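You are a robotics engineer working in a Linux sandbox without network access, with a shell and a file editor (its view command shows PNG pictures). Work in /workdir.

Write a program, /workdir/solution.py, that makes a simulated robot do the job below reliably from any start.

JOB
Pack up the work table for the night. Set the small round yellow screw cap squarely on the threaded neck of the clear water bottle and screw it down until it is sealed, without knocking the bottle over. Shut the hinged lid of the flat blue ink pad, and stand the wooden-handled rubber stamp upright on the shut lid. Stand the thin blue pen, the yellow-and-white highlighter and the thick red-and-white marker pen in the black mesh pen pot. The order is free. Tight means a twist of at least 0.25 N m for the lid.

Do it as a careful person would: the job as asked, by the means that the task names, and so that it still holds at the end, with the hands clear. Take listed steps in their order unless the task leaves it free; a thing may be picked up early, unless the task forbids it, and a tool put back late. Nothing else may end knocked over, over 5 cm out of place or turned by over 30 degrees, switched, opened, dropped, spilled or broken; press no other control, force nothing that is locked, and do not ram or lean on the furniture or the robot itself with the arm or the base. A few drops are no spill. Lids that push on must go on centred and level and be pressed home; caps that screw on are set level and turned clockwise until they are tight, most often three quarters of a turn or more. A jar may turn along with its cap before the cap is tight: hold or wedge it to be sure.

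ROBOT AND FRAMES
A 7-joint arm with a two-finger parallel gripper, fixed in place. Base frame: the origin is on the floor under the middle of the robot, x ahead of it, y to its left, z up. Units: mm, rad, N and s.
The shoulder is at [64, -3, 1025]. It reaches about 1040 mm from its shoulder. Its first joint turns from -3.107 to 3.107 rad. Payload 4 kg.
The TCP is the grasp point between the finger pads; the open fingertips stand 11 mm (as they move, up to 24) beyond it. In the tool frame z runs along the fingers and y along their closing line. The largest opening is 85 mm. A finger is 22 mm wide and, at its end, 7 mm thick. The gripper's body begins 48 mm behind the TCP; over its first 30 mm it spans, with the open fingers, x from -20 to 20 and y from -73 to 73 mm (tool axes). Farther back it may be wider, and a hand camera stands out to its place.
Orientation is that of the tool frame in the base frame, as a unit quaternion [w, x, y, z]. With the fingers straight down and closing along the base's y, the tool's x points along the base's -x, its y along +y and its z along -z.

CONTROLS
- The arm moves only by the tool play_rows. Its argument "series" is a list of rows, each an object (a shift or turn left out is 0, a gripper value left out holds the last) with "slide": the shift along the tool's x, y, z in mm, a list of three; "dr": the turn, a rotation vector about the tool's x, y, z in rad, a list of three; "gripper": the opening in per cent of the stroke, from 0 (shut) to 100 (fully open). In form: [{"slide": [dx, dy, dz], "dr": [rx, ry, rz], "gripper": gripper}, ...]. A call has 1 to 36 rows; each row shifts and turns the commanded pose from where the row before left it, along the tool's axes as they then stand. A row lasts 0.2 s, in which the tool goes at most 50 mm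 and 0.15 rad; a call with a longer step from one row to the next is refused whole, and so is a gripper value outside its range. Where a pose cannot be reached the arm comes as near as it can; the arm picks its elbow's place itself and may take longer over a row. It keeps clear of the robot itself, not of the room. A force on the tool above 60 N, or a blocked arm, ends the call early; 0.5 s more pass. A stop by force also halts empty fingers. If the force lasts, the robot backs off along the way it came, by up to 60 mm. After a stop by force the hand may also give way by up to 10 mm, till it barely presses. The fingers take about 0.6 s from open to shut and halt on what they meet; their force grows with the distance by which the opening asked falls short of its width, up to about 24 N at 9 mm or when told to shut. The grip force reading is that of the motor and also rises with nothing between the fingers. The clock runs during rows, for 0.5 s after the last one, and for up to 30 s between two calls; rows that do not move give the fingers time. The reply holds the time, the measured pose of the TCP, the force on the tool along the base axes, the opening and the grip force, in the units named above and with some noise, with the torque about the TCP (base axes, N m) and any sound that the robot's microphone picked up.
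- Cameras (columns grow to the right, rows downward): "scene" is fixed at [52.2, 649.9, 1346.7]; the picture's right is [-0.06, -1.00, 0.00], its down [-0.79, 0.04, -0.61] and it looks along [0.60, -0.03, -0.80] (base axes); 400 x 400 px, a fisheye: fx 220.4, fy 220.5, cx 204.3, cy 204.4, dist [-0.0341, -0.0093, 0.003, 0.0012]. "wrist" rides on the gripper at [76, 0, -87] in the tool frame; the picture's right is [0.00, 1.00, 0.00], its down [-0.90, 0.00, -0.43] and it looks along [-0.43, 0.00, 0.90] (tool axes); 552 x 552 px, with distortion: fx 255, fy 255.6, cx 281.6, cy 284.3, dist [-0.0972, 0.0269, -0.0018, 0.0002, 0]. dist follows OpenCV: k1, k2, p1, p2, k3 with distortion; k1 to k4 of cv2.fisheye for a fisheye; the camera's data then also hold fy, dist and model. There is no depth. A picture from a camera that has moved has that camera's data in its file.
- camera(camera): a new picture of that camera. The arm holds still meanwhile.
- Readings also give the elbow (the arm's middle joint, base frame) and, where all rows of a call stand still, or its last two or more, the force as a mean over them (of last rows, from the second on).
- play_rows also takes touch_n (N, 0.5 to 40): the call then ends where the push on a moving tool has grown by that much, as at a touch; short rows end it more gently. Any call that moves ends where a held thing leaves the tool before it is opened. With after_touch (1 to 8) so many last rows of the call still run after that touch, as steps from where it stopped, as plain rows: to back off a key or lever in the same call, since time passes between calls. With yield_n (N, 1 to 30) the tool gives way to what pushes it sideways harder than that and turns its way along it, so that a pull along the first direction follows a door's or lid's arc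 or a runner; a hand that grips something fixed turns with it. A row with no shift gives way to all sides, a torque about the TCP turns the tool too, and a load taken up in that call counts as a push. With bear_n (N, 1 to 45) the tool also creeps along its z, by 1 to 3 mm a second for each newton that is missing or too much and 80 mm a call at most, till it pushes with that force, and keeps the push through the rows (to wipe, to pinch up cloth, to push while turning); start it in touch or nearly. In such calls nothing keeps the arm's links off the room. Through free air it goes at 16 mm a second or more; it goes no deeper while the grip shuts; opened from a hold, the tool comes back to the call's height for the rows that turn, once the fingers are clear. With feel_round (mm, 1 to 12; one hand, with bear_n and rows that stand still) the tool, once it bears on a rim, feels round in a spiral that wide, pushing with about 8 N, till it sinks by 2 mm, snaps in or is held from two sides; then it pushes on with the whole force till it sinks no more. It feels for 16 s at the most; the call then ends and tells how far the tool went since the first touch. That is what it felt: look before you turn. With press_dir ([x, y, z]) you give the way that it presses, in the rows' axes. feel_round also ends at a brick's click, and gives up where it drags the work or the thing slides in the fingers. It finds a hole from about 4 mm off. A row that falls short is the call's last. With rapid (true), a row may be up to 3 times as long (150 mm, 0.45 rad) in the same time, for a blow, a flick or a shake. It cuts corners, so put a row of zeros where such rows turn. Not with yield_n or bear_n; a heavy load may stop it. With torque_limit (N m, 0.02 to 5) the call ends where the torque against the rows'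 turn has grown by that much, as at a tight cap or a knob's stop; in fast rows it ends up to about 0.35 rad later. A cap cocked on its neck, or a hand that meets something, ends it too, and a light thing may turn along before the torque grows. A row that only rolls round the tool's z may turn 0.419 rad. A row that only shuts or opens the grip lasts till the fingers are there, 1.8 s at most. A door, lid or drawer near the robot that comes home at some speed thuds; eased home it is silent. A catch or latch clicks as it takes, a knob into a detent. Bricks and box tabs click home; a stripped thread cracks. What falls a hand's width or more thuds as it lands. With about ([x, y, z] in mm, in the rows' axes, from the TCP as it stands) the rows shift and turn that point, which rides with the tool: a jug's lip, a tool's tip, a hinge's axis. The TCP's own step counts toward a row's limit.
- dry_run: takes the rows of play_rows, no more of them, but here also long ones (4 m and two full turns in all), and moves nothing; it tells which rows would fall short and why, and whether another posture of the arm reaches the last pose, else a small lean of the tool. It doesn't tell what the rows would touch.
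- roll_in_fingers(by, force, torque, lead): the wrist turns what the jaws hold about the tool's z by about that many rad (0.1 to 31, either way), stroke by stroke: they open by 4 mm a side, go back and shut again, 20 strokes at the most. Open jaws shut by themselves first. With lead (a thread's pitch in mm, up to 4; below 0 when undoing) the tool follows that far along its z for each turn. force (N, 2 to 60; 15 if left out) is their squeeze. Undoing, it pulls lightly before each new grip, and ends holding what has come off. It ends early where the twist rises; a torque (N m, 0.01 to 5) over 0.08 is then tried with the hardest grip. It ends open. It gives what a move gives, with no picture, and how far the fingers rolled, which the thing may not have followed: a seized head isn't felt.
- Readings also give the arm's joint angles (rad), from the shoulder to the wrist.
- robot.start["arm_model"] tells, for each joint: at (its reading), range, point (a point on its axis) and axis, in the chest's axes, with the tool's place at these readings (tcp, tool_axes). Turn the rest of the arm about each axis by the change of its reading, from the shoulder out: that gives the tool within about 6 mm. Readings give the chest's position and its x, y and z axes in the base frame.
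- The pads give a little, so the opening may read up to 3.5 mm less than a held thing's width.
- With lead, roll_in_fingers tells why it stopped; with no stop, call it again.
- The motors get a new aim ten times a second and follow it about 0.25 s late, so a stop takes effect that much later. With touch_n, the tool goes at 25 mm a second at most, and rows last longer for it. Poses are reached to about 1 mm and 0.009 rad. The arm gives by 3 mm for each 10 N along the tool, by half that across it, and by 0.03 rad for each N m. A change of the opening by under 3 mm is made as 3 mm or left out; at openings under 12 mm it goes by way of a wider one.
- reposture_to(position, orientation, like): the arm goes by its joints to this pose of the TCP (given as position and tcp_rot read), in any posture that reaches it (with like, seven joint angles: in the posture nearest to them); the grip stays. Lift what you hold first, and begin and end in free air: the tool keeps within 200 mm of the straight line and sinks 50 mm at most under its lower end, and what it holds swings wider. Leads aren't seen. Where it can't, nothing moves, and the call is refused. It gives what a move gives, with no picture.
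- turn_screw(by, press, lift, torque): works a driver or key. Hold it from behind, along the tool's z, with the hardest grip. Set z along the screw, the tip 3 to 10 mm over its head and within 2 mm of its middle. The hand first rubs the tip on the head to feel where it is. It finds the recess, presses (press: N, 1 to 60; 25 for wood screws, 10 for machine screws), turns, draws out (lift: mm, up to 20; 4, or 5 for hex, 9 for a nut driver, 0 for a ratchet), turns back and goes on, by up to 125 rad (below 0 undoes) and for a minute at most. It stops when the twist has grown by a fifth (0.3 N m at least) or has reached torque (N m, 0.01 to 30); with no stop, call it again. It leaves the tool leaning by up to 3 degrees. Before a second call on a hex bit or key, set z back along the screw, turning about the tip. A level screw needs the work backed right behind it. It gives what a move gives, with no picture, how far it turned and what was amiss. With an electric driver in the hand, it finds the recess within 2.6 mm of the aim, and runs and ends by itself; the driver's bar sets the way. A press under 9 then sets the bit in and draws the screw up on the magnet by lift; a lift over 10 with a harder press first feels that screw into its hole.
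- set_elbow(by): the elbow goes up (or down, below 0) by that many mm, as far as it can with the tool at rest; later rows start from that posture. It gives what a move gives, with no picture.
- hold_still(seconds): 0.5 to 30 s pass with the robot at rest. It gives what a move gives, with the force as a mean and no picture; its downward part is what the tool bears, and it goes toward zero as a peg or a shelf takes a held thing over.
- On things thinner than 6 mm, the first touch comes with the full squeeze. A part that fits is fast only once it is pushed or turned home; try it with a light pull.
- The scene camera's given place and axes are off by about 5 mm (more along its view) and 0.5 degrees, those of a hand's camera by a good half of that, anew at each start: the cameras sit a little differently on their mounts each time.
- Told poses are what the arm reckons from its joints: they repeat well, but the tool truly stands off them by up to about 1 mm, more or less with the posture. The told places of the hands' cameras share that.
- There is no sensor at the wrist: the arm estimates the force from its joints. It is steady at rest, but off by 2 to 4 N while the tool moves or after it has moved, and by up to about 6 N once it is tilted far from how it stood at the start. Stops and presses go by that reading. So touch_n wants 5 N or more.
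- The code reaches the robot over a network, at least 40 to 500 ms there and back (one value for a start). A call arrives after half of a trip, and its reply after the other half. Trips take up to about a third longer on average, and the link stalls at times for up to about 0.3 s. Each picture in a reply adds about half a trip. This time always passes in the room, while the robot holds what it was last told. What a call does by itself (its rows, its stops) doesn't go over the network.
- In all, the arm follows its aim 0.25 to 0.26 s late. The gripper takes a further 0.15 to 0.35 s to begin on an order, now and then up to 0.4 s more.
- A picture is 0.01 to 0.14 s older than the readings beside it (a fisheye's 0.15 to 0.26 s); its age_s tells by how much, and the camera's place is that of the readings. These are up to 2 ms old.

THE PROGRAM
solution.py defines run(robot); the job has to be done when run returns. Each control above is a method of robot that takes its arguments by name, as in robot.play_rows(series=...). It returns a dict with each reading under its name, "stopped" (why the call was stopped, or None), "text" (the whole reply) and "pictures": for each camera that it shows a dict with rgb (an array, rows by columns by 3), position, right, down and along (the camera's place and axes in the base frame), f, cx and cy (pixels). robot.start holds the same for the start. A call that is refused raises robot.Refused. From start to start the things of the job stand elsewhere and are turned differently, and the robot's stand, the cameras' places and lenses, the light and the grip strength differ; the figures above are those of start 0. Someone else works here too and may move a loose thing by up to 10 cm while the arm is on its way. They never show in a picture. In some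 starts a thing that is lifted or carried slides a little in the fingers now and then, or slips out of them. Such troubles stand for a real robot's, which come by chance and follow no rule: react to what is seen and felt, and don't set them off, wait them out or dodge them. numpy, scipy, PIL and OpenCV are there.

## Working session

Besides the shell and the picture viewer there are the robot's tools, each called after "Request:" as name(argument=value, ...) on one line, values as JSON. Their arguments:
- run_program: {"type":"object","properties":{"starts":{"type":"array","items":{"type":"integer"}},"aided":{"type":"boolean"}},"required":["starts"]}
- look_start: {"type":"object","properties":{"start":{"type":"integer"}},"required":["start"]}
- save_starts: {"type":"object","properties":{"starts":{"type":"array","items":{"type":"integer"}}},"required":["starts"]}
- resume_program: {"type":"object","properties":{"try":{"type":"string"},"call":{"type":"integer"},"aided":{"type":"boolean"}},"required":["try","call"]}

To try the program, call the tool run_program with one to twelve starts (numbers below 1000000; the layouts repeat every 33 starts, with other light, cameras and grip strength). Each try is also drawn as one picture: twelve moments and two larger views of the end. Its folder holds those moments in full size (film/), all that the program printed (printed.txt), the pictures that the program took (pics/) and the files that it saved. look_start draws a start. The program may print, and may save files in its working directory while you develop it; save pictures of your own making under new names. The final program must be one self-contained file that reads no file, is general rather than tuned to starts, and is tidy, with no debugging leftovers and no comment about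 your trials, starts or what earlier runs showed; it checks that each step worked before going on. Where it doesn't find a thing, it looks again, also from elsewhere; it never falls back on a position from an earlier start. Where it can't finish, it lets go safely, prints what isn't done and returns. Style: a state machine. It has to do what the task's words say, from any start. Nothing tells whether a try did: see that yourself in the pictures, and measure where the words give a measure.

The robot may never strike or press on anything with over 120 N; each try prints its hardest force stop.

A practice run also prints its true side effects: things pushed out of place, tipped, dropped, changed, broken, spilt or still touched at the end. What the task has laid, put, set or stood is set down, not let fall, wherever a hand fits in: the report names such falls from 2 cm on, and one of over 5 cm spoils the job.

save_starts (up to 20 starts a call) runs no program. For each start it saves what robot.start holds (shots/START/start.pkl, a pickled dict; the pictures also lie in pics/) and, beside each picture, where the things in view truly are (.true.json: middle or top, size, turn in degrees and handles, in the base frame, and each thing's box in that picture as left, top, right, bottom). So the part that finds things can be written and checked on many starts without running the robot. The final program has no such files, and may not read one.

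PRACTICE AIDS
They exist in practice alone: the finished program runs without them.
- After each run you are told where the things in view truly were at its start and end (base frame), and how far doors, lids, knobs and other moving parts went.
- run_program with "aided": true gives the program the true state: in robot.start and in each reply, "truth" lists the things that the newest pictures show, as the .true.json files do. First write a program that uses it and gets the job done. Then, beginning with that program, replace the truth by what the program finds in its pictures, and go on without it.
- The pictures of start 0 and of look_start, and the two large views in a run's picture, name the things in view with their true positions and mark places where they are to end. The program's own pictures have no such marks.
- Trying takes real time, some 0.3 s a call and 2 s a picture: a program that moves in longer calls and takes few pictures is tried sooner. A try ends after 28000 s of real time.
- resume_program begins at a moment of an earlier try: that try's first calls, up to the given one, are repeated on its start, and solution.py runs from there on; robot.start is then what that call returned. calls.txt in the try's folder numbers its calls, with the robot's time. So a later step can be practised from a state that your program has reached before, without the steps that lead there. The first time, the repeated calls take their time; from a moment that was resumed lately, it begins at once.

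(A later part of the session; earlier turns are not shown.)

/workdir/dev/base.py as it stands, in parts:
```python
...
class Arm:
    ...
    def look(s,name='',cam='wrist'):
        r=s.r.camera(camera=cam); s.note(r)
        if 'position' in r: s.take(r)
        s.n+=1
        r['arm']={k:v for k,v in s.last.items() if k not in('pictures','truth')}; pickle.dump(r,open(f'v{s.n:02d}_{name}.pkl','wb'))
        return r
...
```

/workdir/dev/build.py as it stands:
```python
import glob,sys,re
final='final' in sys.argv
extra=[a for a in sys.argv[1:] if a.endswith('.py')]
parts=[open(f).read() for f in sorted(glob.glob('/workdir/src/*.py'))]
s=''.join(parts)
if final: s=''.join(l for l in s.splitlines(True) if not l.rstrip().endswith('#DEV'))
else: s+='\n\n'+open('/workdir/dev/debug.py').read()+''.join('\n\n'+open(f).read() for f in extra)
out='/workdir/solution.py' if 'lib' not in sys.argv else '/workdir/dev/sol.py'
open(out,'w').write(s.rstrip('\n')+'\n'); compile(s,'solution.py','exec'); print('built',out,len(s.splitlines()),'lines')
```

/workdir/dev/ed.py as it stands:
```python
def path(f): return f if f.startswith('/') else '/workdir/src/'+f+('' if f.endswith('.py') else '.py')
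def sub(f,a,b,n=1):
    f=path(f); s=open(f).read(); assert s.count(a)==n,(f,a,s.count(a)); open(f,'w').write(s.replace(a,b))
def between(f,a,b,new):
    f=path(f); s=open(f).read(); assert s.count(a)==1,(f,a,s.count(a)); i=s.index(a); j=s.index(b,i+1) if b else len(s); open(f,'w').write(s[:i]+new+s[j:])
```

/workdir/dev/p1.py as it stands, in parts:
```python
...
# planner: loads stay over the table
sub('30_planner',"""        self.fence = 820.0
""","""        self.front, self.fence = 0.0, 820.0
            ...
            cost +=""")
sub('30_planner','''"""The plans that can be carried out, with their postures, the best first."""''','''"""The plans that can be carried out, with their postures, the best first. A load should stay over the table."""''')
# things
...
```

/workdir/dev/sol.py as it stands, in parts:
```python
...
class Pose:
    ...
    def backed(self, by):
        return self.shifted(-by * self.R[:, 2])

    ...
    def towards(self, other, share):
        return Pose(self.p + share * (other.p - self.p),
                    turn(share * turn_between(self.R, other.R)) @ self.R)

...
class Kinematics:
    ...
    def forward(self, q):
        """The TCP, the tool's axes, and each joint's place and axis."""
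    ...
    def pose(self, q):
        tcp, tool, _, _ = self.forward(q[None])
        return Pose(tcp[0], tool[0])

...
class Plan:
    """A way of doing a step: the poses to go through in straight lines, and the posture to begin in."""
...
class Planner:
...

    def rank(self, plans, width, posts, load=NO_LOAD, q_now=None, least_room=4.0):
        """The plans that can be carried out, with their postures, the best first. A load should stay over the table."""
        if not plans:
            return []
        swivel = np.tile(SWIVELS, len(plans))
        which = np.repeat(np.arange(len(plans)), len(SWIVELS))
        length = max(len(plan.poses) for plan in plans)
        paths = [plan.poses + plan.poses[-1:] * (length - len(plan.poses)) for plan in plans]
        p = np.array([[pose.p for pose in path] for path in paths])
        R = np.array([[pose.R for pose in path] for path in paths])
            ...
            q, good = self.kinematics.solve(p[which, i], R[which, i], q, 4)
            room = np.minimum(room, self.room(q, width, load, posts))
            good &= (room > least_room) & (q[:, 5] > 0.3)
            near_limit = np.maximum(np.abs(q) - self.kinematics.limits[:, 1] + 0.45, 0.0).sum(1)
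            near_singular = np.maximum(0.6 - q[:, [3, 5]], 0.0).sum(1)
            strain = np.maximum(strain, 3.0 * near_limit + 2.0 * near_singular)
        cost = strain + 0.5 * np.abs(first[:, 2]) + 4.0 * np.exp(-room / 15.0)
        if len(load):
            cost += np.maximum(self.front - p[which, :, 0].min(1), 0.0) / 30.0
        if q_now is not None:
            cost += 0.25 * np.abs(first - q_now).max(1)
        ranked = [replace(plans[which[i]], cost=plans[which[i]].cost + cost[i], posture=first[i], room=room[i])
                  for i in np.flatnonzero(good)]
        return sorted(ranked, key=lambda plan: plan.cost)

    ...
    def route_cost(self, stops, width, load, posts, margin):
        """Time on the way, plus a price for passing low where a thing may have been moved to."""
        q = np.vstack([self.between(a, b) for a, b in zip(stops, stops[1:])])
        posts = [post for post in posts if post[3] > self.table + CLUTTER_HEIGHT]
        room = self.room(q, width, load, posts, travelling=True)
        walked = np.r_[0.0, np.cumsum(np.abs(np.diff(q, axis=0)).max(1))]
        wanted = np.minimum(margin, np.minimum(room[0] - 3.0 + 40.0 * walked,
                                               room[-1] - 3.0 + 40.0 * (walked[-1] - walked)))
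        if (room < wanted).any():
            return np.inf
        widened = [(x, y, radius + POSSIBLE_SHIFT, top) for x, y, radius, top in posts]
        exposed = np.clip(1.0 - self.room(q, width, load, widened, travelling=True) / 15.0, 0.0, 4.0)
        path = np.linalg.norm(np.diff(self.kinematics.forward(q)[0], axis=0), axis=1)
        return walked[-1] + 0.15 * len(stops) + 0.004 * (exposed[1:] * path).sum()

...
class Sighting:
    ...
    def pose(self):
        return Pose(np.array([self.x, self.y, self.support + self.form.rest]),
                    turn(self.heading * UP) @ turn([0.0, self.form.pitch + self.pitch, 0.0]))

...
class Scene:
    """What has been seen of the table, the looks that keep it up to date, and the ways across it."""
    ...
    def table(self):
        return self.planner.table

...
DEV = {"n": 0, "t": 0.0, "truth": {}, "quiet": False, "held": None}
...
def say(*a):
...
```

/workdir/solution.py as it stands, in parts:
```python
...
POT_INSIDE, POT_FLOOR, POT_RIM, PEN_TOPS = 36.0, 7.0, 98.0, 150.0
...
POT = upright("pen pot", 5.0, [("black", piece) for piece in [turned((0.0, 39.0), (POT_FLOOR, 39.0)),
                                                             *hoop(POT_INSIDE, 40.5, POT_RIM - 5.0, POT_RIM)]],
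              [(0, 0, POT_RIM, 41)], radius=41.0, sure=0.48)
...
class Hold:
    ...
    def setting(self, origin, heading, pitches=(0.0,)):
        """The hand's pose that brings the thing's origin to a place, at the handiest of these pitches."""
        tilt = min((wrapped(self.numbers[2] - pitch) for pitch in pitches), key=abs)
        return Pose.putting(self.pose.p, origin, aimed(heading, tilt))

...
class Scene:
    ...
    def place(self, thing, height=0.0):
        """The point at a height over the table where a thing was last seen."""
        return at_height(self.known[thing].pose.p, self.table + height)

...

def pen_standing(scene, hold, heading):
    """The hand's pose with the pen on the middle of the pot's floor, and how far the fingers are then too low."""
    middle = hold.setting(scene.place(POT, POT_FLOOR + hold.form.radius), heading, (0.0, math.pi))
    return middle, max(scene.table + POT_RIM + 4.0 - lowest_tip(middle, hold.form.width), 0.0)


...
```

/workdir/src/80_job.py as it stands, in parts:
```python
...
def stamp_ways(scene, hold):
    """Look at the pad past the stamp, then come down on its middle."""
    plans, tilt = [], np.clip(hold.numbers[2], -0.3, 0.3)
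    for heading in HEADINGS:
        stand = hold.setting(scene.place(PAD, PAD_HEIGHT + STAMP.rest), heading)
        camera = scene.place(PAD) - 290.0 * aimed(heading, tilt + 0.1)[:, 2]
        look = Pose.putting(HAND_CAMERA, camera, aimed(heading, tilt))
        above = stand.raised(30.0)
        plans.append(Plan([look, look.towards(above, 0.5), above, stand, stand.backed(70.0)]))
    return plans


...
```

View /workdir/pics/m.png

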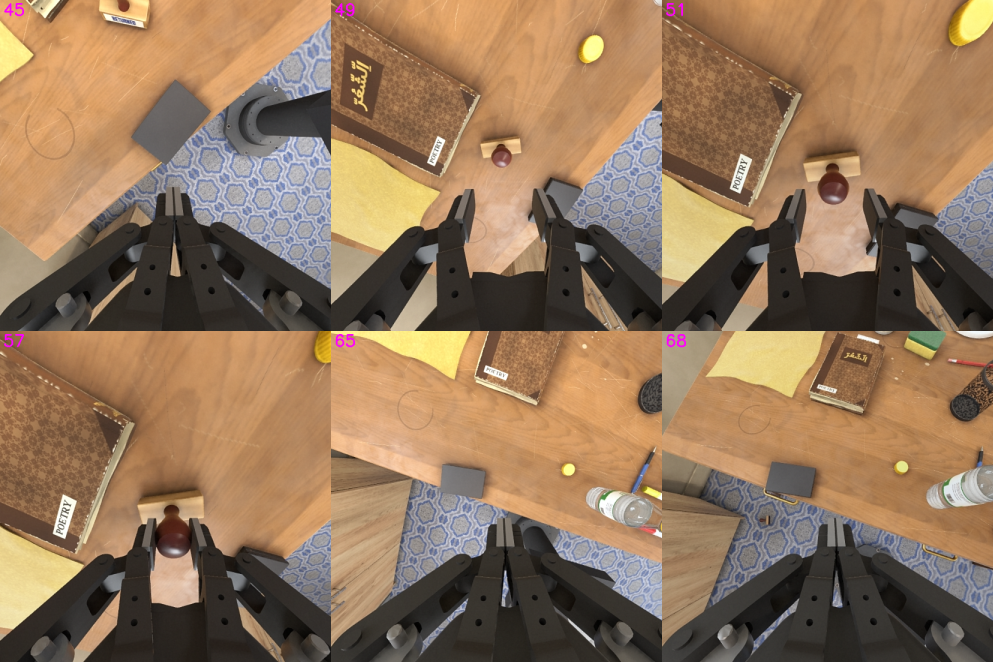

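```bash
cd /workdir
python3 - <<'EOF'
import sys; sys.path.insert(0,'dev')
from ed import *
sub('80_job','''    """Look at the pad past the stamp, then come down on its middle."""''','''    """Look at the pad past the stamp, keeping that well in from the table's edge; then come down on its middle."""''')
sub('80_job','''        plans.append(Plan([look, look.towards(above, 0.5), above, stand, stand.backed(70.0)]))''',
'''        plans.append(Plan([look, look.towards(above, 0.5), above, stand, stand.backed(70.0)],
                          scene.planner.overhang(look.p - (80.0, 0.0, 0.0))))''')
sub('30_planner','''    def rank(self, plans,''','''    def overhang(self, places):
        """The price for carrying a load at these places: what slips near the table's front edge may fall off it."""
        return np.maximum(self.front - places[..., 0], 0.0) / 30.0

    def rank(self, plans,''')
sub('30_planner','''        """The plans that can be carried out, with their postures, the best first. A load should stay over the table."""''','''        """The plans that can be carried out, with their postures, the best first."""''')
sub('30_planner','''            cost += np.maximum(self.front - p[which, :, 0].min(1), 0.0) / 30.0''','''            cost += self.overhang(p[which]).max(1)''')
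sub('30_planner','''        """Time on the way, plus a price for passing low where a thing may have been moved to."""''','''        """Time on the way, plus a price for passing low where a thing may have been moved to, and for overhang."""''')
sub('30_planner','''        path = np.linalg.norm(np.diff(self.kinematics.forward(q)[0], axis=0), axis=1)
        return walked[-1] + 0.15 * len(stops) + 0.004 * (exposed[1:] * path).sum()''','''        tcp = self.kinematics.forward(q)[0]
        if len(load):
            exposed += self.overhang(tcp)
        return walked[-1] + 0.15 * len(stops) + 0.004 * exposed[1:] @ np.linalg.norm(np.diff(tcp, axis=0), axis=1)''')
EOF
cat > dev/x.py <<'EOF'
DEV["tasks"] = ["ink pad", "stamp", "thin pen", "highlighter", "marker pen"]
_go = Scene.go
def go(self, plans, without=()):
    try: plan = _go(self, plans, without)
    except NoWay:
        say("NOWAY", len(plans), [(round(p.cost, 1), round(p.room), p.poses[0].p.round().tolist()) for p in self.rank(plans, without)[:6]], self.hold and self.hold.numbers, self.hold and self.hold.as_taken)
        raise
    if self.hold: say("carried to", self.arm.pose.p, "front", self.planner.front)
    return plan
Scene.go = go
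EOF
python3 dev/build.py dev/x.py
```

```text
built /workdir/solution.py 2241 lines
```

Request:
run_program(starts=[364,358], aided=true)

```text
start 364: the program ran to its end; ended at 402 s after 194 calls; force stops 0; side effects: none; picture: runs/077_start364/film.png
truly, at the start (base frame, mm): water bottle middle [455.0, 8.0, 886.0], turned 70.0 degrees; ink pad lid middle [545.0, 455.0, 822.0], turned to 110.0 degrees (shut 0.0, open 180.0); rubber stamp middle [691.0, 267.0, 817.0], turned -96.0 degrees; ink pad middle [496.0, 477.0, 786.0], turned -114.0 degrees; pen middle [582.0, 78.0, 785.0], turned 177.0 degrees; pen pot middle [757.0, 2.0, 829.0], turned 97.0 degrees; highlighter middle [590.0, -97.0, 788.0], turned 0.0 degrees; marker pen middle [491.0, -151.0, 789.0], turned 0.0 degrees; marker pen cap middle [492.0, -99.0, 789.0], turned 0.0 degrees; lid middle [560.0, 200.0, 786.0], turned -90.0 degrees; highlighter cap middle [591.0, -50.0, 788.0], turned 0.0 degrees
truly, at the end (base frame, mm): water bottle middle [455.0, 8.0, 886.0], turned 70.0 degrees; ink pad lid middle [496.0, 478.0, 794.0], turned to -0.0 degrees (shut 0.0, open 180.0); rubber stamp middle [495.0, 478.0, 833.0], turned 23.0 degrees; ink pad middle [496.0, 478.0, 786.0], turned -114.0 degrees; pen middle [769.0, 28.0, 854.0], turned -88.0 degrees; pen pot middle [757.0, 2.0, 829.0], turned 97.0 degrees; highlighter middle [741.0, 8.0, 838.0], turned 16.0 degrees; marker pen middle [768.0, -16.0, 859.0], turned -37.0 degrees; highlighter cap middle [741.0, 8.0, 885.0], turned 16.0 degrees; marker pen cap middle [768.0, -16.0, 806.0], turned -37.0 degrees; kitchen scale middle [780.0, -170.0, 789.0], turned -90.0 degrees; kitchen scale tare button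 middle [694.0, -225.0, 799.0], slid to -0.0 (shut 0.0, open 2.0); spray bottle trigger middle [967.0, -66.0, 1005.0], turned to -0.0 degrees (shut 0.0, open 20.0); spray bottle middle [980.0, -100.0, 915.0], turned -70.0 degrees; index card middle [705.0, -350.0, 780.0], turned -85.0 degrees; index card middle [805.0, -345.0, 780.0], turned -93.0 degrees
truly, parts that move: ink pad lid turns from 0 (shut) to 180 (open) degrees: 110 at the start, -0 to 110 on the way, -0 at the end; poetry book cover turns from 0 (shut) to 180 (open) degrees: -0 at the start, -0 to -0 on the way, -0 at the end; kitchen scale tare button slides from 0 (shut) to 2 (open) mm: -0 at the start, -0 to -0 on the way, -0 at the end; middle table drawer slides from 0 (shut) to 330 (open) mm: 0 at the start, 0 to 0 on the way, 0 at the end; right table drawer slides from 0 (shut) to 330 (open) mm: 0 at the start, 0 to 0 on the way, 0 at the end; spray bottle trigger turns from 0 (shut) to 20 (open) degrees: -0 at the start, -0 to -0 on the way, -0 at the end; desk fan vanes turns from 0 (shut) to 180 (open) degrees: -0 at the start, -0 to -0 on the way, -0 at the end
Trouble with standing the thin pen in the pot: the arm has no free way there.
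Trouble with standing the thin pen in the pot: the arm has no free way there.

start 358: the program ran to its end; ended at 355 s after 195 calls; force stops 0; side effects: none; picture: runs/077_start358/film.png
truly, at the start (base frame, mm): water bottle middle [420.0, 140.0, 886.0], turned 111.0 degrees; ink pad lid middle [391.0, 505.0, 822.0], turned to 110.1 degrees (shut 0.0, open 180.0); rubber stamp middle [500.0, 441.0, 817.0], turned -142.0 degrees; ink pad middle [338.0, 495.0, 786.0], turned -80.0 degrees; pen middle [532.0, 46.0, 785.0], turned 1.0 degrees; pen pot middle [702.0, 118.0, 829.0], turned 171.0 degrees; highlighter middle [490.0, -47.0, 788.0], turned 0.0 degrees; marker pen middle [391.0, -101.0, 789.0], turned 0.0 degrees; highlighter cap middle [491.0, 0.0, 788.0], turned 0.0 degrees; lid middle [460.0, 250.0, 786.0], turned -90.0 degrees; marker pen cap middle [392.0, -49.0, 789.0], turned 0.0 degrees
truly, at the end (base frame, mm): water bottle middle [420.0, 140.0, 886.0], turned 111.0 degrees; ink pad lid middle [338.0, 495.0, 794.0], turned to -0.0 degrees (shut 0.0, open 180.0); rubber stamp middle [336.0, 495.0, 833.0], turned 98.0 degrees; ink pad middle [338.0, 495.0, 786.0], turned -80.0 degrees; pen middle [692.0, 118.0, 843.0], turned 49.0 degrees; pen pot middle [701.0, 117.0, 829.0], turned 171.0 degrees; highlighter middle [704.0, 97.0, 850.0], turned -16.0 degrees; marker pen middle [718.0, 106.0, 859.0], turned -18.0 degrees; highlighter cap middle [692.0, 107.0, 806.0], turned -16.0 degrees; marker pen cap middle [718.0, 106.0, 806.0], turned -18.0 degrees; spray bottle trigger middle [867.0, -16.0, 1005.0], turned to -0.0 degrees (shut 0.0, open 20.0); kitchen scale middle [680.0, -120.0, 789.0], turned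 -90.0 degrees; spray bottle middle [880.0, -50.0, 915.0], turned -70.0 degrees; pencil middle [865.0, 110.0, 784.0], turned -81.0 degrees; lid middle [460.0, 250.0, 786.0], turned -90.0 degrees; index card middle [705.0, -295.0, 780.0], turned -93.0 degrees
truly, parts that move: ink pad lid turns from 0 (shut) to 180 (open) degrees: 110.1 at the start, -0 to 110.1 on the way, -0 at the end; poetry book cover turns from 0 (shut) to 180 (open) degrees: -0 at the start, -0 to -0 on the way, -0 at the end; spray bottle trigger turns from 0 (shut) to 20 (open) degrees: -0 at the start, -0 to -0 on the way, -0 at the end; desk fan vanes turns from 0 (shut) to 180 (open) degrees: -0 at the start, -0 to -0 on the way, -0 at the end; left table drawer slides from 0 (shut) to 330 (open) mm: 0 at the start, 0 to 0 on the way, 0 at the end; history book cover turns from 0 (shut) to 180 (open) degrees: -0 at the start, -0 to -0 on the way, -0 at the end; kitchen scale tare button slides from 0 (shut) to 2 (open) mm: -0 at the start, -0 to -0 on the way, -0 at the end
Trouble with standing the thin pen in the pot: the arm has no free way there.
Trouble with standing the thin pen in the pot: the arm has no free way there.
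```

```bash
cd /workdir && for d in runs/077_start*; do echo "--- $d"; grep "carried to" $d/log.txt | head -3; sed -n '/== pick thin pen/,$p' $d/log.txt | grep -v "== choose\|== finish\|by pot\|in pot\|MOVED pen\|inspect" | cut -c1-230 | head -42; done
```

```text
--- runs/077_start358
[112] carried to [443.4,494.9,983.1] front 358.64
[155] carried to [654.1,60.8,1052.9] front 358.64
[207] carried to [620.8,66.5,1052.] front 358.64
[236] == pick thin pen
[236] go 2 room 4.06 cost 18.40 [0.1,0.56,0.,1.52,-0.,1.05,-0.07]
[243] find THIN_PEN 0.80/0.00 [528.9,46.9] 181   err -3.1,0.9,0.2 tilt 0 v36 
[245] confirm thin pen 0.92 0.83 0.34 0.00 v37
[249] came down True 0.52 [-1.4,-0.9,2.2] support 0.00 tips 1.00
[251] grip 10.10 [0.17,0.63,2.63]
[251] held THIN_PEN 0.82 bias [-3.31,3.38,0.] change [0.,0.,0.] px 1.9 true [3.08,1.15,0.76] v38
[253] == stand_pen thin pen
[253] NOWAY 0 [] [-25.8,19.2,1.6] [-25.8,19.2,1.6]
[253] TROUBLE the arm has no free way there
[253] == recover thin pen
[255] == stand_pen thin pen
[255] NOWAY 0 [] [-25.8,19.2,1.6] [-25.8,19.2,1.6]
[255] TROUBLE the arm has no free way there
[255] == recover thin pen
[257] == put_down thin pen
[257] go 1 room 46.28 cost 19.39 [-0.07,0.59,0.,1.78,-0.,0.77,0.42]
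[259] carried to [513.2,-29.9,840.9] front 358.64
[263] lowered True [-0.06,0.27,-1.11] [1.,-1.,-0.5]
[266] == recheck thin pen
[266] go 2 room 42.60 cost 1.50 [0.14,0.54,0.,1.31,-0.05,1.1,0.23]
[271] go 2 room 47.48 cost 0.58 [-0.28,0.69,0.,1.56,-0.78,0.89,1.83]
[278] find FILLED_POT 0.63/0.00 [700.5,116.9]    err -0.5,-0.1 v40 
[278] go 1 room 108.68 cost 0.29 [-0.4,0.34,0.,1.86,-0.25,0.94,1.59]
[281] go 1 room 81.49 cost 1.23 [-0.68,1.03,0.,1.07,-0.49,1.69,2.53]
[285] find THIN_PEN 0.84/0.00 [490.6,-37.6] 199   err -2.4,0.4,0.7 tilt 0 v42 
[285] == pick thin pen
[287] go 1 room 41.40 cost 3.15 [0.14,0.16,0.7,2.39,-0.98,0.54,1.72]
[291] find THIN_PEN 0.85/0.00 [490.,-37.2] 200   err -3.0,0.8,0.7 tilt 0 v43 
[294] confirm thin pen 1.00 0.90 0.35 0.01 v44
[298] came down True -0.17 [0.2,-2.1,3.6] support 0.00 tips 1.00
[301] grip 10.10 [0.85,-0.65,2.07]
[301] held THIN_PEN 0.89 bias [-0.14,1.98,-0.03] change [0.,0.,0.] px 1.5 true [2.89,1.34,-0.2] v45
[303] == stand_pen thin pen
[303] go 2 room 40.68 cost 1.20 [0.49,0.61,0.,1.12,0.56,1.41,1.51]
[312] carried to [628.,120.7,1053.2] front 358.64
[312] held THIN_PEN 0.81 bias [-0.14,1.98,-0.03] change [-0.35,2.28,0.04] px 1.1 true [3.43,0.85,-0.43] v46
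[312] find FILLED_POT 0.67/0.00 [702.3,116.5]    err 1.3,-0.5 v46 
[314] held THIN_PEN 0.80 bias [-0.14,1.98,-0.03] change [-1.6,3.87,0.04] px 1.6 true [3.96,0.87,-0.38] v47
[314] spot [3.8,21.7,0.] [0.45,-0.78,-0.43] 37
[324] lowered True [0.11,0.55,-1.35] [1.9,1.,0.]
[324] held THIN_PEN 0.49 bias [-0.14,1.98,-0.03] change [-1.73,4.59,-0.15] px 4.6 true [3.89,0.76,-0.54] v48
--- runs/077_start364
[106] carried to [548.7,384.5,982.7] front 473.90
[147] carried to [691.7,-37.1,1052.4] front 473.90
[210] carried to [675.9,51.7,1052.5] front 473.90
[243] == pick thin pen
[243] go 2 room 4.55 cost 20.68 [-0.25,0.68,-0.7,1.49,0.46,1.14,2.55]
[259] find THIN_PEN 0.83/0.00 [582.9,76.2] -4   err 0.9,-1.8,0.4 tilt 0 v36 
[262] confirm thin pen 0.92 0.82 1.08 0.01 v37
[267] came down True -0.08 [-2.2,0.,2.4] support 0.00 tips 1.00
[269] grip 9.70 [-0.54,1.,0.62]
[269] held THIN_PEN 0.87 bias [-4.04,-0.4,-0.02] change [0.,0.,0.] px 6.7 true [0.99,1.67,0.35] v38
[272] == stand_pen thin pen
[272] NOWAY 0 [] [-26.1,20.,1.6] [-26.1,20.,1.6]
[272] TROUBLE the arm has no free way there
[272] == recover thin pen
[274] == stand_pen thin pen
[274] NOWAY 0 [] [-26.1,20.,1.6] [-26.1,20.,1.6]
[274] TROUBLE the arm has no free way there
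[274] == recover thin pen
[276] == put_down thin pen
[276] go 3 room 42.38 cost 19.12 [-0.13,0.72,0.,1.5,-0.01,0.92,1.88]
[284] carried to [584.3,-64.7,840.3] front 473.90
[289] lowered True [0.2,-0.22,0.01] [-1.8,-0.7,1.8]
[292] == recheck thin pen
[292] go 1 room 26.12 cost 1.56 [-0.31,0.86,0.,1.03,-0.42,1.2,1.51]
[294] go 3 room 47.43 cost 0.96 [0.39,0.68,0.,1.59,0.82,0.75,-1.66]
[308] find FILLED_POT 0.67/0.06 [756.1,0.1]    err -0.9,-1.9 v40 
[308] go 2 room 60.20 cost 0.37 [0.07,0.67,0.,1.28,0.2,1.25,-1.88]
[312] go 3 room 55.87 cost 2.92 [-0.66,0.36,0.,2.22,-1.21,0.53,2.08]
[328] find THIN_PEN 0.82/0.00 [588.5,-90.9] 280   err -2.5,-1.9,0.3 tilt 0 v42 
[328] == pick thin pen
[330] go 1 room 41.40 cost 3.45 [-0.51,0.96,0.,0.87,-0.34,1.61,2.29]
[334] find THIN_PEN 0.82/0.00 [589.3,-92.1] 280   err -1.7,-3.1,0.3 tilt 0 v43 
[336] confirm thin pen 1.00 0.84 0.44 0.01 v44
[341] came down True -0.27 [-1.5,-0.2,2.] support 0.00 tips 1.00
[344] grip 10.00 [-1.56,-0.89,1.9]
[344] held THIN_PEN 0.81 bias [-0.75,3.56,-0.07] change [0.,0.,0.] px 2.5 true [3.24,0.46,0.55] v45
[347] == stand_pen thin pen
[347] go 2 room 37.84 cost 2.54 [0.25,0.65,0.,1.05,0.55,1.31,1.74]
[353] carried to [691.3,2.2,1052.2] front 473.90
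[353] held THIN_PEN 0.75 bias [-0.75,3.56,-0.07] change [-1.03,1.09,0.05] px 2.7 true [3.5,0.11,0.45] v46
[353] find FILLED_POT 0.67/0.00 [758.4,-0.6]    err 1.4,-2.6 v46 
[356] held THIN_PEN 0.76 bias [-0.75,3.56,-0.07] change [-2.18,2.65,0.04] px 1.5 true [4.46,1.06,0.12] v47
[356] spot [11.,19.1,0.] [0.45,-0.78,-0.44] 37
[366] lowered True [0.77,-0.46,-0.51] [-1.3,-1.4,-0.3]
[366] held THIN_PEN 0.47 bias [-0.75,3.56,-0.07] change [-0.61,3.78,-0.17] px 8.7 true [3.78,0.53,0.6] v48
```

```bash
cd /workdir && python3 - <<'EOF'
import sys; sys.path.insert(0,'dev')
from ed import *
between('80_job','def pen_standing(','    return middle, max(','''def pen_standing(scene, hold, heading):
    """The hand's pose with the pen's longer end on the middle of the pot's floor, and how far the fingers are too low."""
    origin = scene.place(POT, POT_FLOOR + hold.form.radius)
    middle = max((hold.setting(origin, heading, [pitch]) for pitch in (0.0, math.pi)), key=lambda pose: pose.p[2])
''')
sub('80_job','''    """The hand's pose with the pen's longer end on the middle of the pot's floor, and how far the fingers are too low."""''','''    """The hand's pose with the pen's longer end amid the pot's floor, and how far the fingers are then too low."""''')
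EOF
cat dev/rel.py; tail -95 runs/076_start345/calls.txt | awk '{printf "%s %s %s; ", $1,$2,substr($4,1,4)}'; cp dev/rel.py solution.py
```

```text
def run(robot):
    seen = {}
    for reply in (robot.start, robot.camera(camera="scene"), robot.camera(camera="wrist")):
        for t in reply.get("truth", []):
            seen[t["name"]] = t
    for n in ("water bottle", "lid"):
        print(n, {k: v for k, v in seen.get(n, {}).items() if k in ("centre", "yaw", "tilt", "middle", "turn")})
204 409.5 came; 205 413.6 play; 206 414.9 hold; 207 415.1 came; 208 419.2 play; 209 420.5 hold; 210 420.8 came; 211 422.3 play; 212 425.4 play; 213 426.4 play; 214 427.6 hold; 215 430.7 play; 216 435.8 play; 217 436.8 play; 218 437.8 play; 219 438.8 play; 220 439.8 play; 221 440.7 play; 222 443.0 play; 223 444.6 play; 224 449.6 play; 225 450.8 play; 226 452.4 play; 227 453.6 hold; 228 453.9 came; 229 455.4 play; 230 458.5 play; 231 459.5 play; 232 460.7 hold; 233 464.0 play; 234 469.1 play; 235 470.1 play; 236 471.0 play; 237 472.0 play; 238 472.9 play; 239 473.9 play; 240 476.2 play; 241 477.8 play; 242 482.6 play; 243 483.7 play; 244 485.2 play; 245 486.5 hold; 246 486.8 came; 247 488.3 play; 248 491.4 play; 249 492.4 play; 250 493.6 hold; 251 496.8 play; 252 502.0 play; 253 502.9 play; 254 503.9 play; 255 504.9 play; 256 505.8 play; 257 506.8 play; 258 509.1 play; 259 510.7 play; 260 515.4 play; 261 516.6 play; 262 518.2 play; 263 519.4 hold; 264 519.7 came; 265 521.2 play; 266 524.3 play; 267 525.3 play; 268 526.2 play; 269 527.1 play; 270 528.1 play; 271 529.3 hold; 272 532.6 play; 273 537.8 play; 274 538.7 play; 275 539.6 play; 276 540.6 play; 277 541.6 play; 278 542.5 play; 279 544.9 play; 280 546.4 play; 281 551.4 play; 282 552.5 play; 283 554.1 play; 284 555.4 hold; 285 555.6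 came; 286 557.7 repo; 287 558.0 came; 288 561.3 repo; 289 561.6 came; 290 564.5 repo; 291 567.1 repo; 292 567.4 came; 293 570.3 repo; 294 570.6 came; 295 573.6 repo; 296 573.8 came; 297 576.7 repo; 298 577.0 came; 
```

```bash
cd /workdir && sed -n 178,205p runs/076_start345/calls.txt | awk '{printf "%s %s %s; ", $1,$2,substr($4,1,4)}'; tail -3 runs/076_start345/calls.txt
```

```text
178 363.5 play; 179 364.7 hold; 180 365.0 came; 181 369.1 play; 182 370.3 hold; 183 370.6 came; 184 371.9 play; 185 372.2 came; 186 373.7 play; 187 376.1 play; 188 377.4 play; 189 378.6 play; 190 380.9 play; 191 382.2 play; 192 383.2 play; 193 384.1 play; 194 387.5 play; 195 395.4 play; 196 399.4 play; 197 401.3 play; 198 403.5 play; 199 405.2 play; 200 406.6 repo; 201 406.9 came; 202 408.0 play; 203 409.2 hold; 204 409.5 came; 205 413.6 play; 296 573.8 s camera
297 576.7 s reposture_to
298 577.0 s camera
```

Request:
resume_program(try="076_start345", call=194, aided=true)

```text
start 345: the program ran to its end; ended at 388 s after 2 calls; force stops 0; side effects: water/cap is still touched; picture: runs/078_start345/film.png
truly, at the start (base frame, mm): water bottle middle [396.0, 113.0, 886.0], turned -18.0 degrees; ink pad lid middle [454.0, 489.0, 822.0], turned to 110.0 degrees (shut 0.0, open 180.0); rubber stamp middle [675.0, 339.0, 817.0], turned -135.0 degrees; ink pad middle [448.0, 542.0, 786.0], turned -173.0 degrees; pen middle [566.0, 122.0, 785.0], turned -104.0 degrees; pen pot middle [674.0, 72.0, 829.0], turned -148.0 degrees; highlighter middle [540.0, -47.0, 788.0], turned 0.0 degrees; marker pen middle [441.0, -101.0, 789.0], turned 0.0 degrees; marker pen cap middle [442.0, -49.0, 789.0], turned 0.0 degrees; highlighter cap middle [541.0, 0.0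, 788.0], turned 0.0 degrees
truly, at the end (base frame, mm): water bottle middle [397.0, 114.0, 887.0], turned -18.0 degrees; ink pad lid middle [449.0, 543.0, 794.0], turned to -0.0 degrees (shut 0.0, open 180.0); rubber stamp middle [448.0, 545.0, 833.0], turned -55.0 degrees; ink pad middle [449.0, 543.0, 786.0], turned -173.0 degrees; pen middle [672.0, 80.0, 843.0], turned -129.0 degrees; pen pot middle [674.0, 72.0, 829.0], turned -148.0 degrees; highlighter middle [682.0, 54.0, 851.0], turned 82.0 degrees; marker pen middle [690.0, 72.0, 842.0], turned 56.0 degrees; lid middle [397.0, 114.0, 993.0], turned 39.0 degrees; marker pen cap middle [701.0, 56.0, 890.0], turned 56.0 degrees; middle table drawer middle [548.0, 25.0, 657.0], slid to 0.0 (shut 0.0, open 330.0); kitchen scale tare button middle [644.0, -175.0, 799.0], slid to -0.0 (shut 0.0, open 2.0)
truly, parts that move: ink pad lid turns from 0 (shut) to 180 (open) degrees: 110 at the start, -0 to 110 on the way, -0 at the end; kitchen scale tare button slides from 0 (shut) to 2 (open) mm: -0 at the start, -0 to -0 on the way, -0 at the end; poetry book cover turns from 0 (shut) to 180 (open) degrees: -0 at the start, -0 to -0 on the way, -0 at the end; left table drawer slides from 0 (shut) to 330 (open) mm: 0 at the start, 0 to 0 on the way, 0 at the end; middle table drawer slides from 0 (shut) to 330 (open) mm: 0 at the start, 0 to 0 on the way, 0 at the end; desk fan vanes turns from 0 (shut) to 180 (open) degrees: -0 at the start, -0 to -0 on the way, -0 at the end
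water bottle {'centre': [397.0, 114.0, 887.0], 'yaw': -18.0, 'tilt': 0}
lid {'centre': [397.0, 114.0, 993.0], 'yaw': 39.0, 'tilt': 0}
```

Request:
resume_program(try="076_start345", call=228, aided=true)

```text
start 345: the program ran to its end; ended at 455 s after 2 calls; force stops 0; side effects: none; picture: runs/079_start345/film.png
truly, at the start (base frame, mm): water bottle middle [396.0, 113.0, 886.0], turned -18.0 degrees; ink pad lid middle [454.0, 489.0, 822.0], turned to 110.0 degrees (shut 0.0, open 180.0); rubber stamp middle [675.0, 339.0, 817.0], turned -135.0 degrees; ink pad middle [448.0, 542.0, 786.0], turned -173.0 degrees; pen middle [566.0, 122.0, 785.0], turned -104.0 degrees; pen pot middle [674.0, 72.0, 829.0], turned -148.0 degrees; highlighter middle [540.0, -47.0, 788.0], turned 0.0 degrees; marker pen middle [441.0, -101.0, 789.0], turned 0.0 degrees; marker pen cap middle [442.0, -49.0, 789.0], turned 0.0 degrees; highlighter cap middle [541.0, 0.0, 788.0], turned 0.0 degrees
truly, at the end (base frame, mm): water bottle middle [395.0, 113.0, 886.0], turned -76.0 degrees; ink pad lid middle [449.0, 543.0, 794.0], turned to -0.0 degrees (shut 0.0, open 180.0); rubber stamp middle [448.0, 545.0, 833.0], turned -55.0 degrees; ink pad middle [449.0, 543.0, 786.0], turned -173.0 degrees; pen middle [672.0, 80.0, 843.0], turned -129.0 degrees; pen pot middle [674.0, 72.0, 829.0], turned -148.0 degrees; highlighter middle [682.0, 54.0, 851.0], turned 82.0 degrees; marker pen middle [690.0, 72.0, 842.0], turned 56.0 degrees; lid middle [395.0, 113.0, 990.0], turned 71.0 degrees; marker pen cap middle [701.0, 56.0, 890.0], turned 56.0 degrees; highlighter cap middle [682.0, 54.0, 804.0], turned 82.0 degrees
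truly, parts that move: ink pad lid turns from 0 (shut) to 180 (open) degrees: 110 at the start, -0 to 110 on the way, -0 at the end; middle table drawer slides from 0 (shut) to 330 (open) mm: 0 at the start, 0 to 0 on the way, 0 at the end; kitchen scale tare button slides from 0 (shut) to 2 (open) mm: -0 at the start, -0 to -0 on the way, -0 at the end
water bottle {'centre': [395.0, 113.0, 886.0], 'yaw': -76.0, 'tilt': 0}
lid {'centre': [395.0, 113.0, 990.0], 'yaw': 71.0, 'tilt': 0}
```

```bash
cd /workdir && python3 dev/build.py final && python3 dev/lint.py; awk 'length>120' solution.py; grep -n "DEV\|say(" solution.py; cp solution.py bak/final_080.py && rm -rf bak/src_080 && cp -r src bak/src_080; diff bak/final_076.py solution.py
```

```text
built /workdir/solution.py 2128 lines
undefined set()
unused set()
attrs never read set()
399a400,403
>     def overhang(self, places):
>         """The price for carrying a load at these places: what slips near the table's front edge may fall off it."""
>         return np.maximum(self.front - places[..., 0], 0.0) / 30.0
> 
401c405
<         """The plans that can be carried out, with their postures, the best first. A load should stay over the table."""
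---
>         """The plans that can be carried out, with their postures, the best first."""
424c428
<             cost += np.maximum(self.front - p[which, :, 0].min(1), 0.0) / 30.0
---
>             cost += self.overhang(p[which]).max(1)
461c465
<         """Time on the way, plus a price for passing low where a thing may have been moved to."""
---
>         """Time on the way, plus a price for passing low where a thing may have been moved to, and for overhang."""
472,473c476,479
<         path = np.linalg.norm(np.diff(self.kinematics.forward(q)[0], axis=0), axis=1)
<         return walked[-1] + 0.15 * len(stops) + 0.004 * (exposed[1:] * path).sum()
---
>         tcp = self.kinematics.forward(q)[0]
>         if len(load):
>             exposed += self.overhang(tcp)
>         return walked[-1] + 0.15 * len(stops) + 0.004 * exposed[1:] @ np.linalg.norm(np.diff(tcp, axis=0), axis=1)
1435c1441
<     """Look at the pad past the stamp, then come down on its middle."""
---
>     """Look at the pad past the stamp, keeping that well in from the table's edge; then come down on its middle."""
1442c1448,1449
<         plans.append(Plan([look, look.towards(above, 0.5), above, stand, stand.backed(70.0)]))
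---
>         plans.append(Plan([look, look.towards(above, 0.5), above, stand, stand.backed(70.0)],
>                           scene.planner.overhang(look.p - (80.0, 0.0, 0.0))))
1447,1448c1454,1456
<     """The hand's pose with the pen on the middle of the pot's floor, and how far the fingers are then too low."""
<     middle = hold.setting(scene.place(POT, POT_FLOOR + hold.form.radius), heading, (0.0, math.pi))
---
>     """The hand's pose with the pen's longer end amid the pot's floor, and how far the fingers are then too low."""
>     origin = scene.place(POT, POT_FLOOR + hold.form.radius)
>     middle = max((hold.setting(origin, heading, [pitch]) for pitch in (0.0, math.pi)), key=lambda pose: pose.p[2])
```

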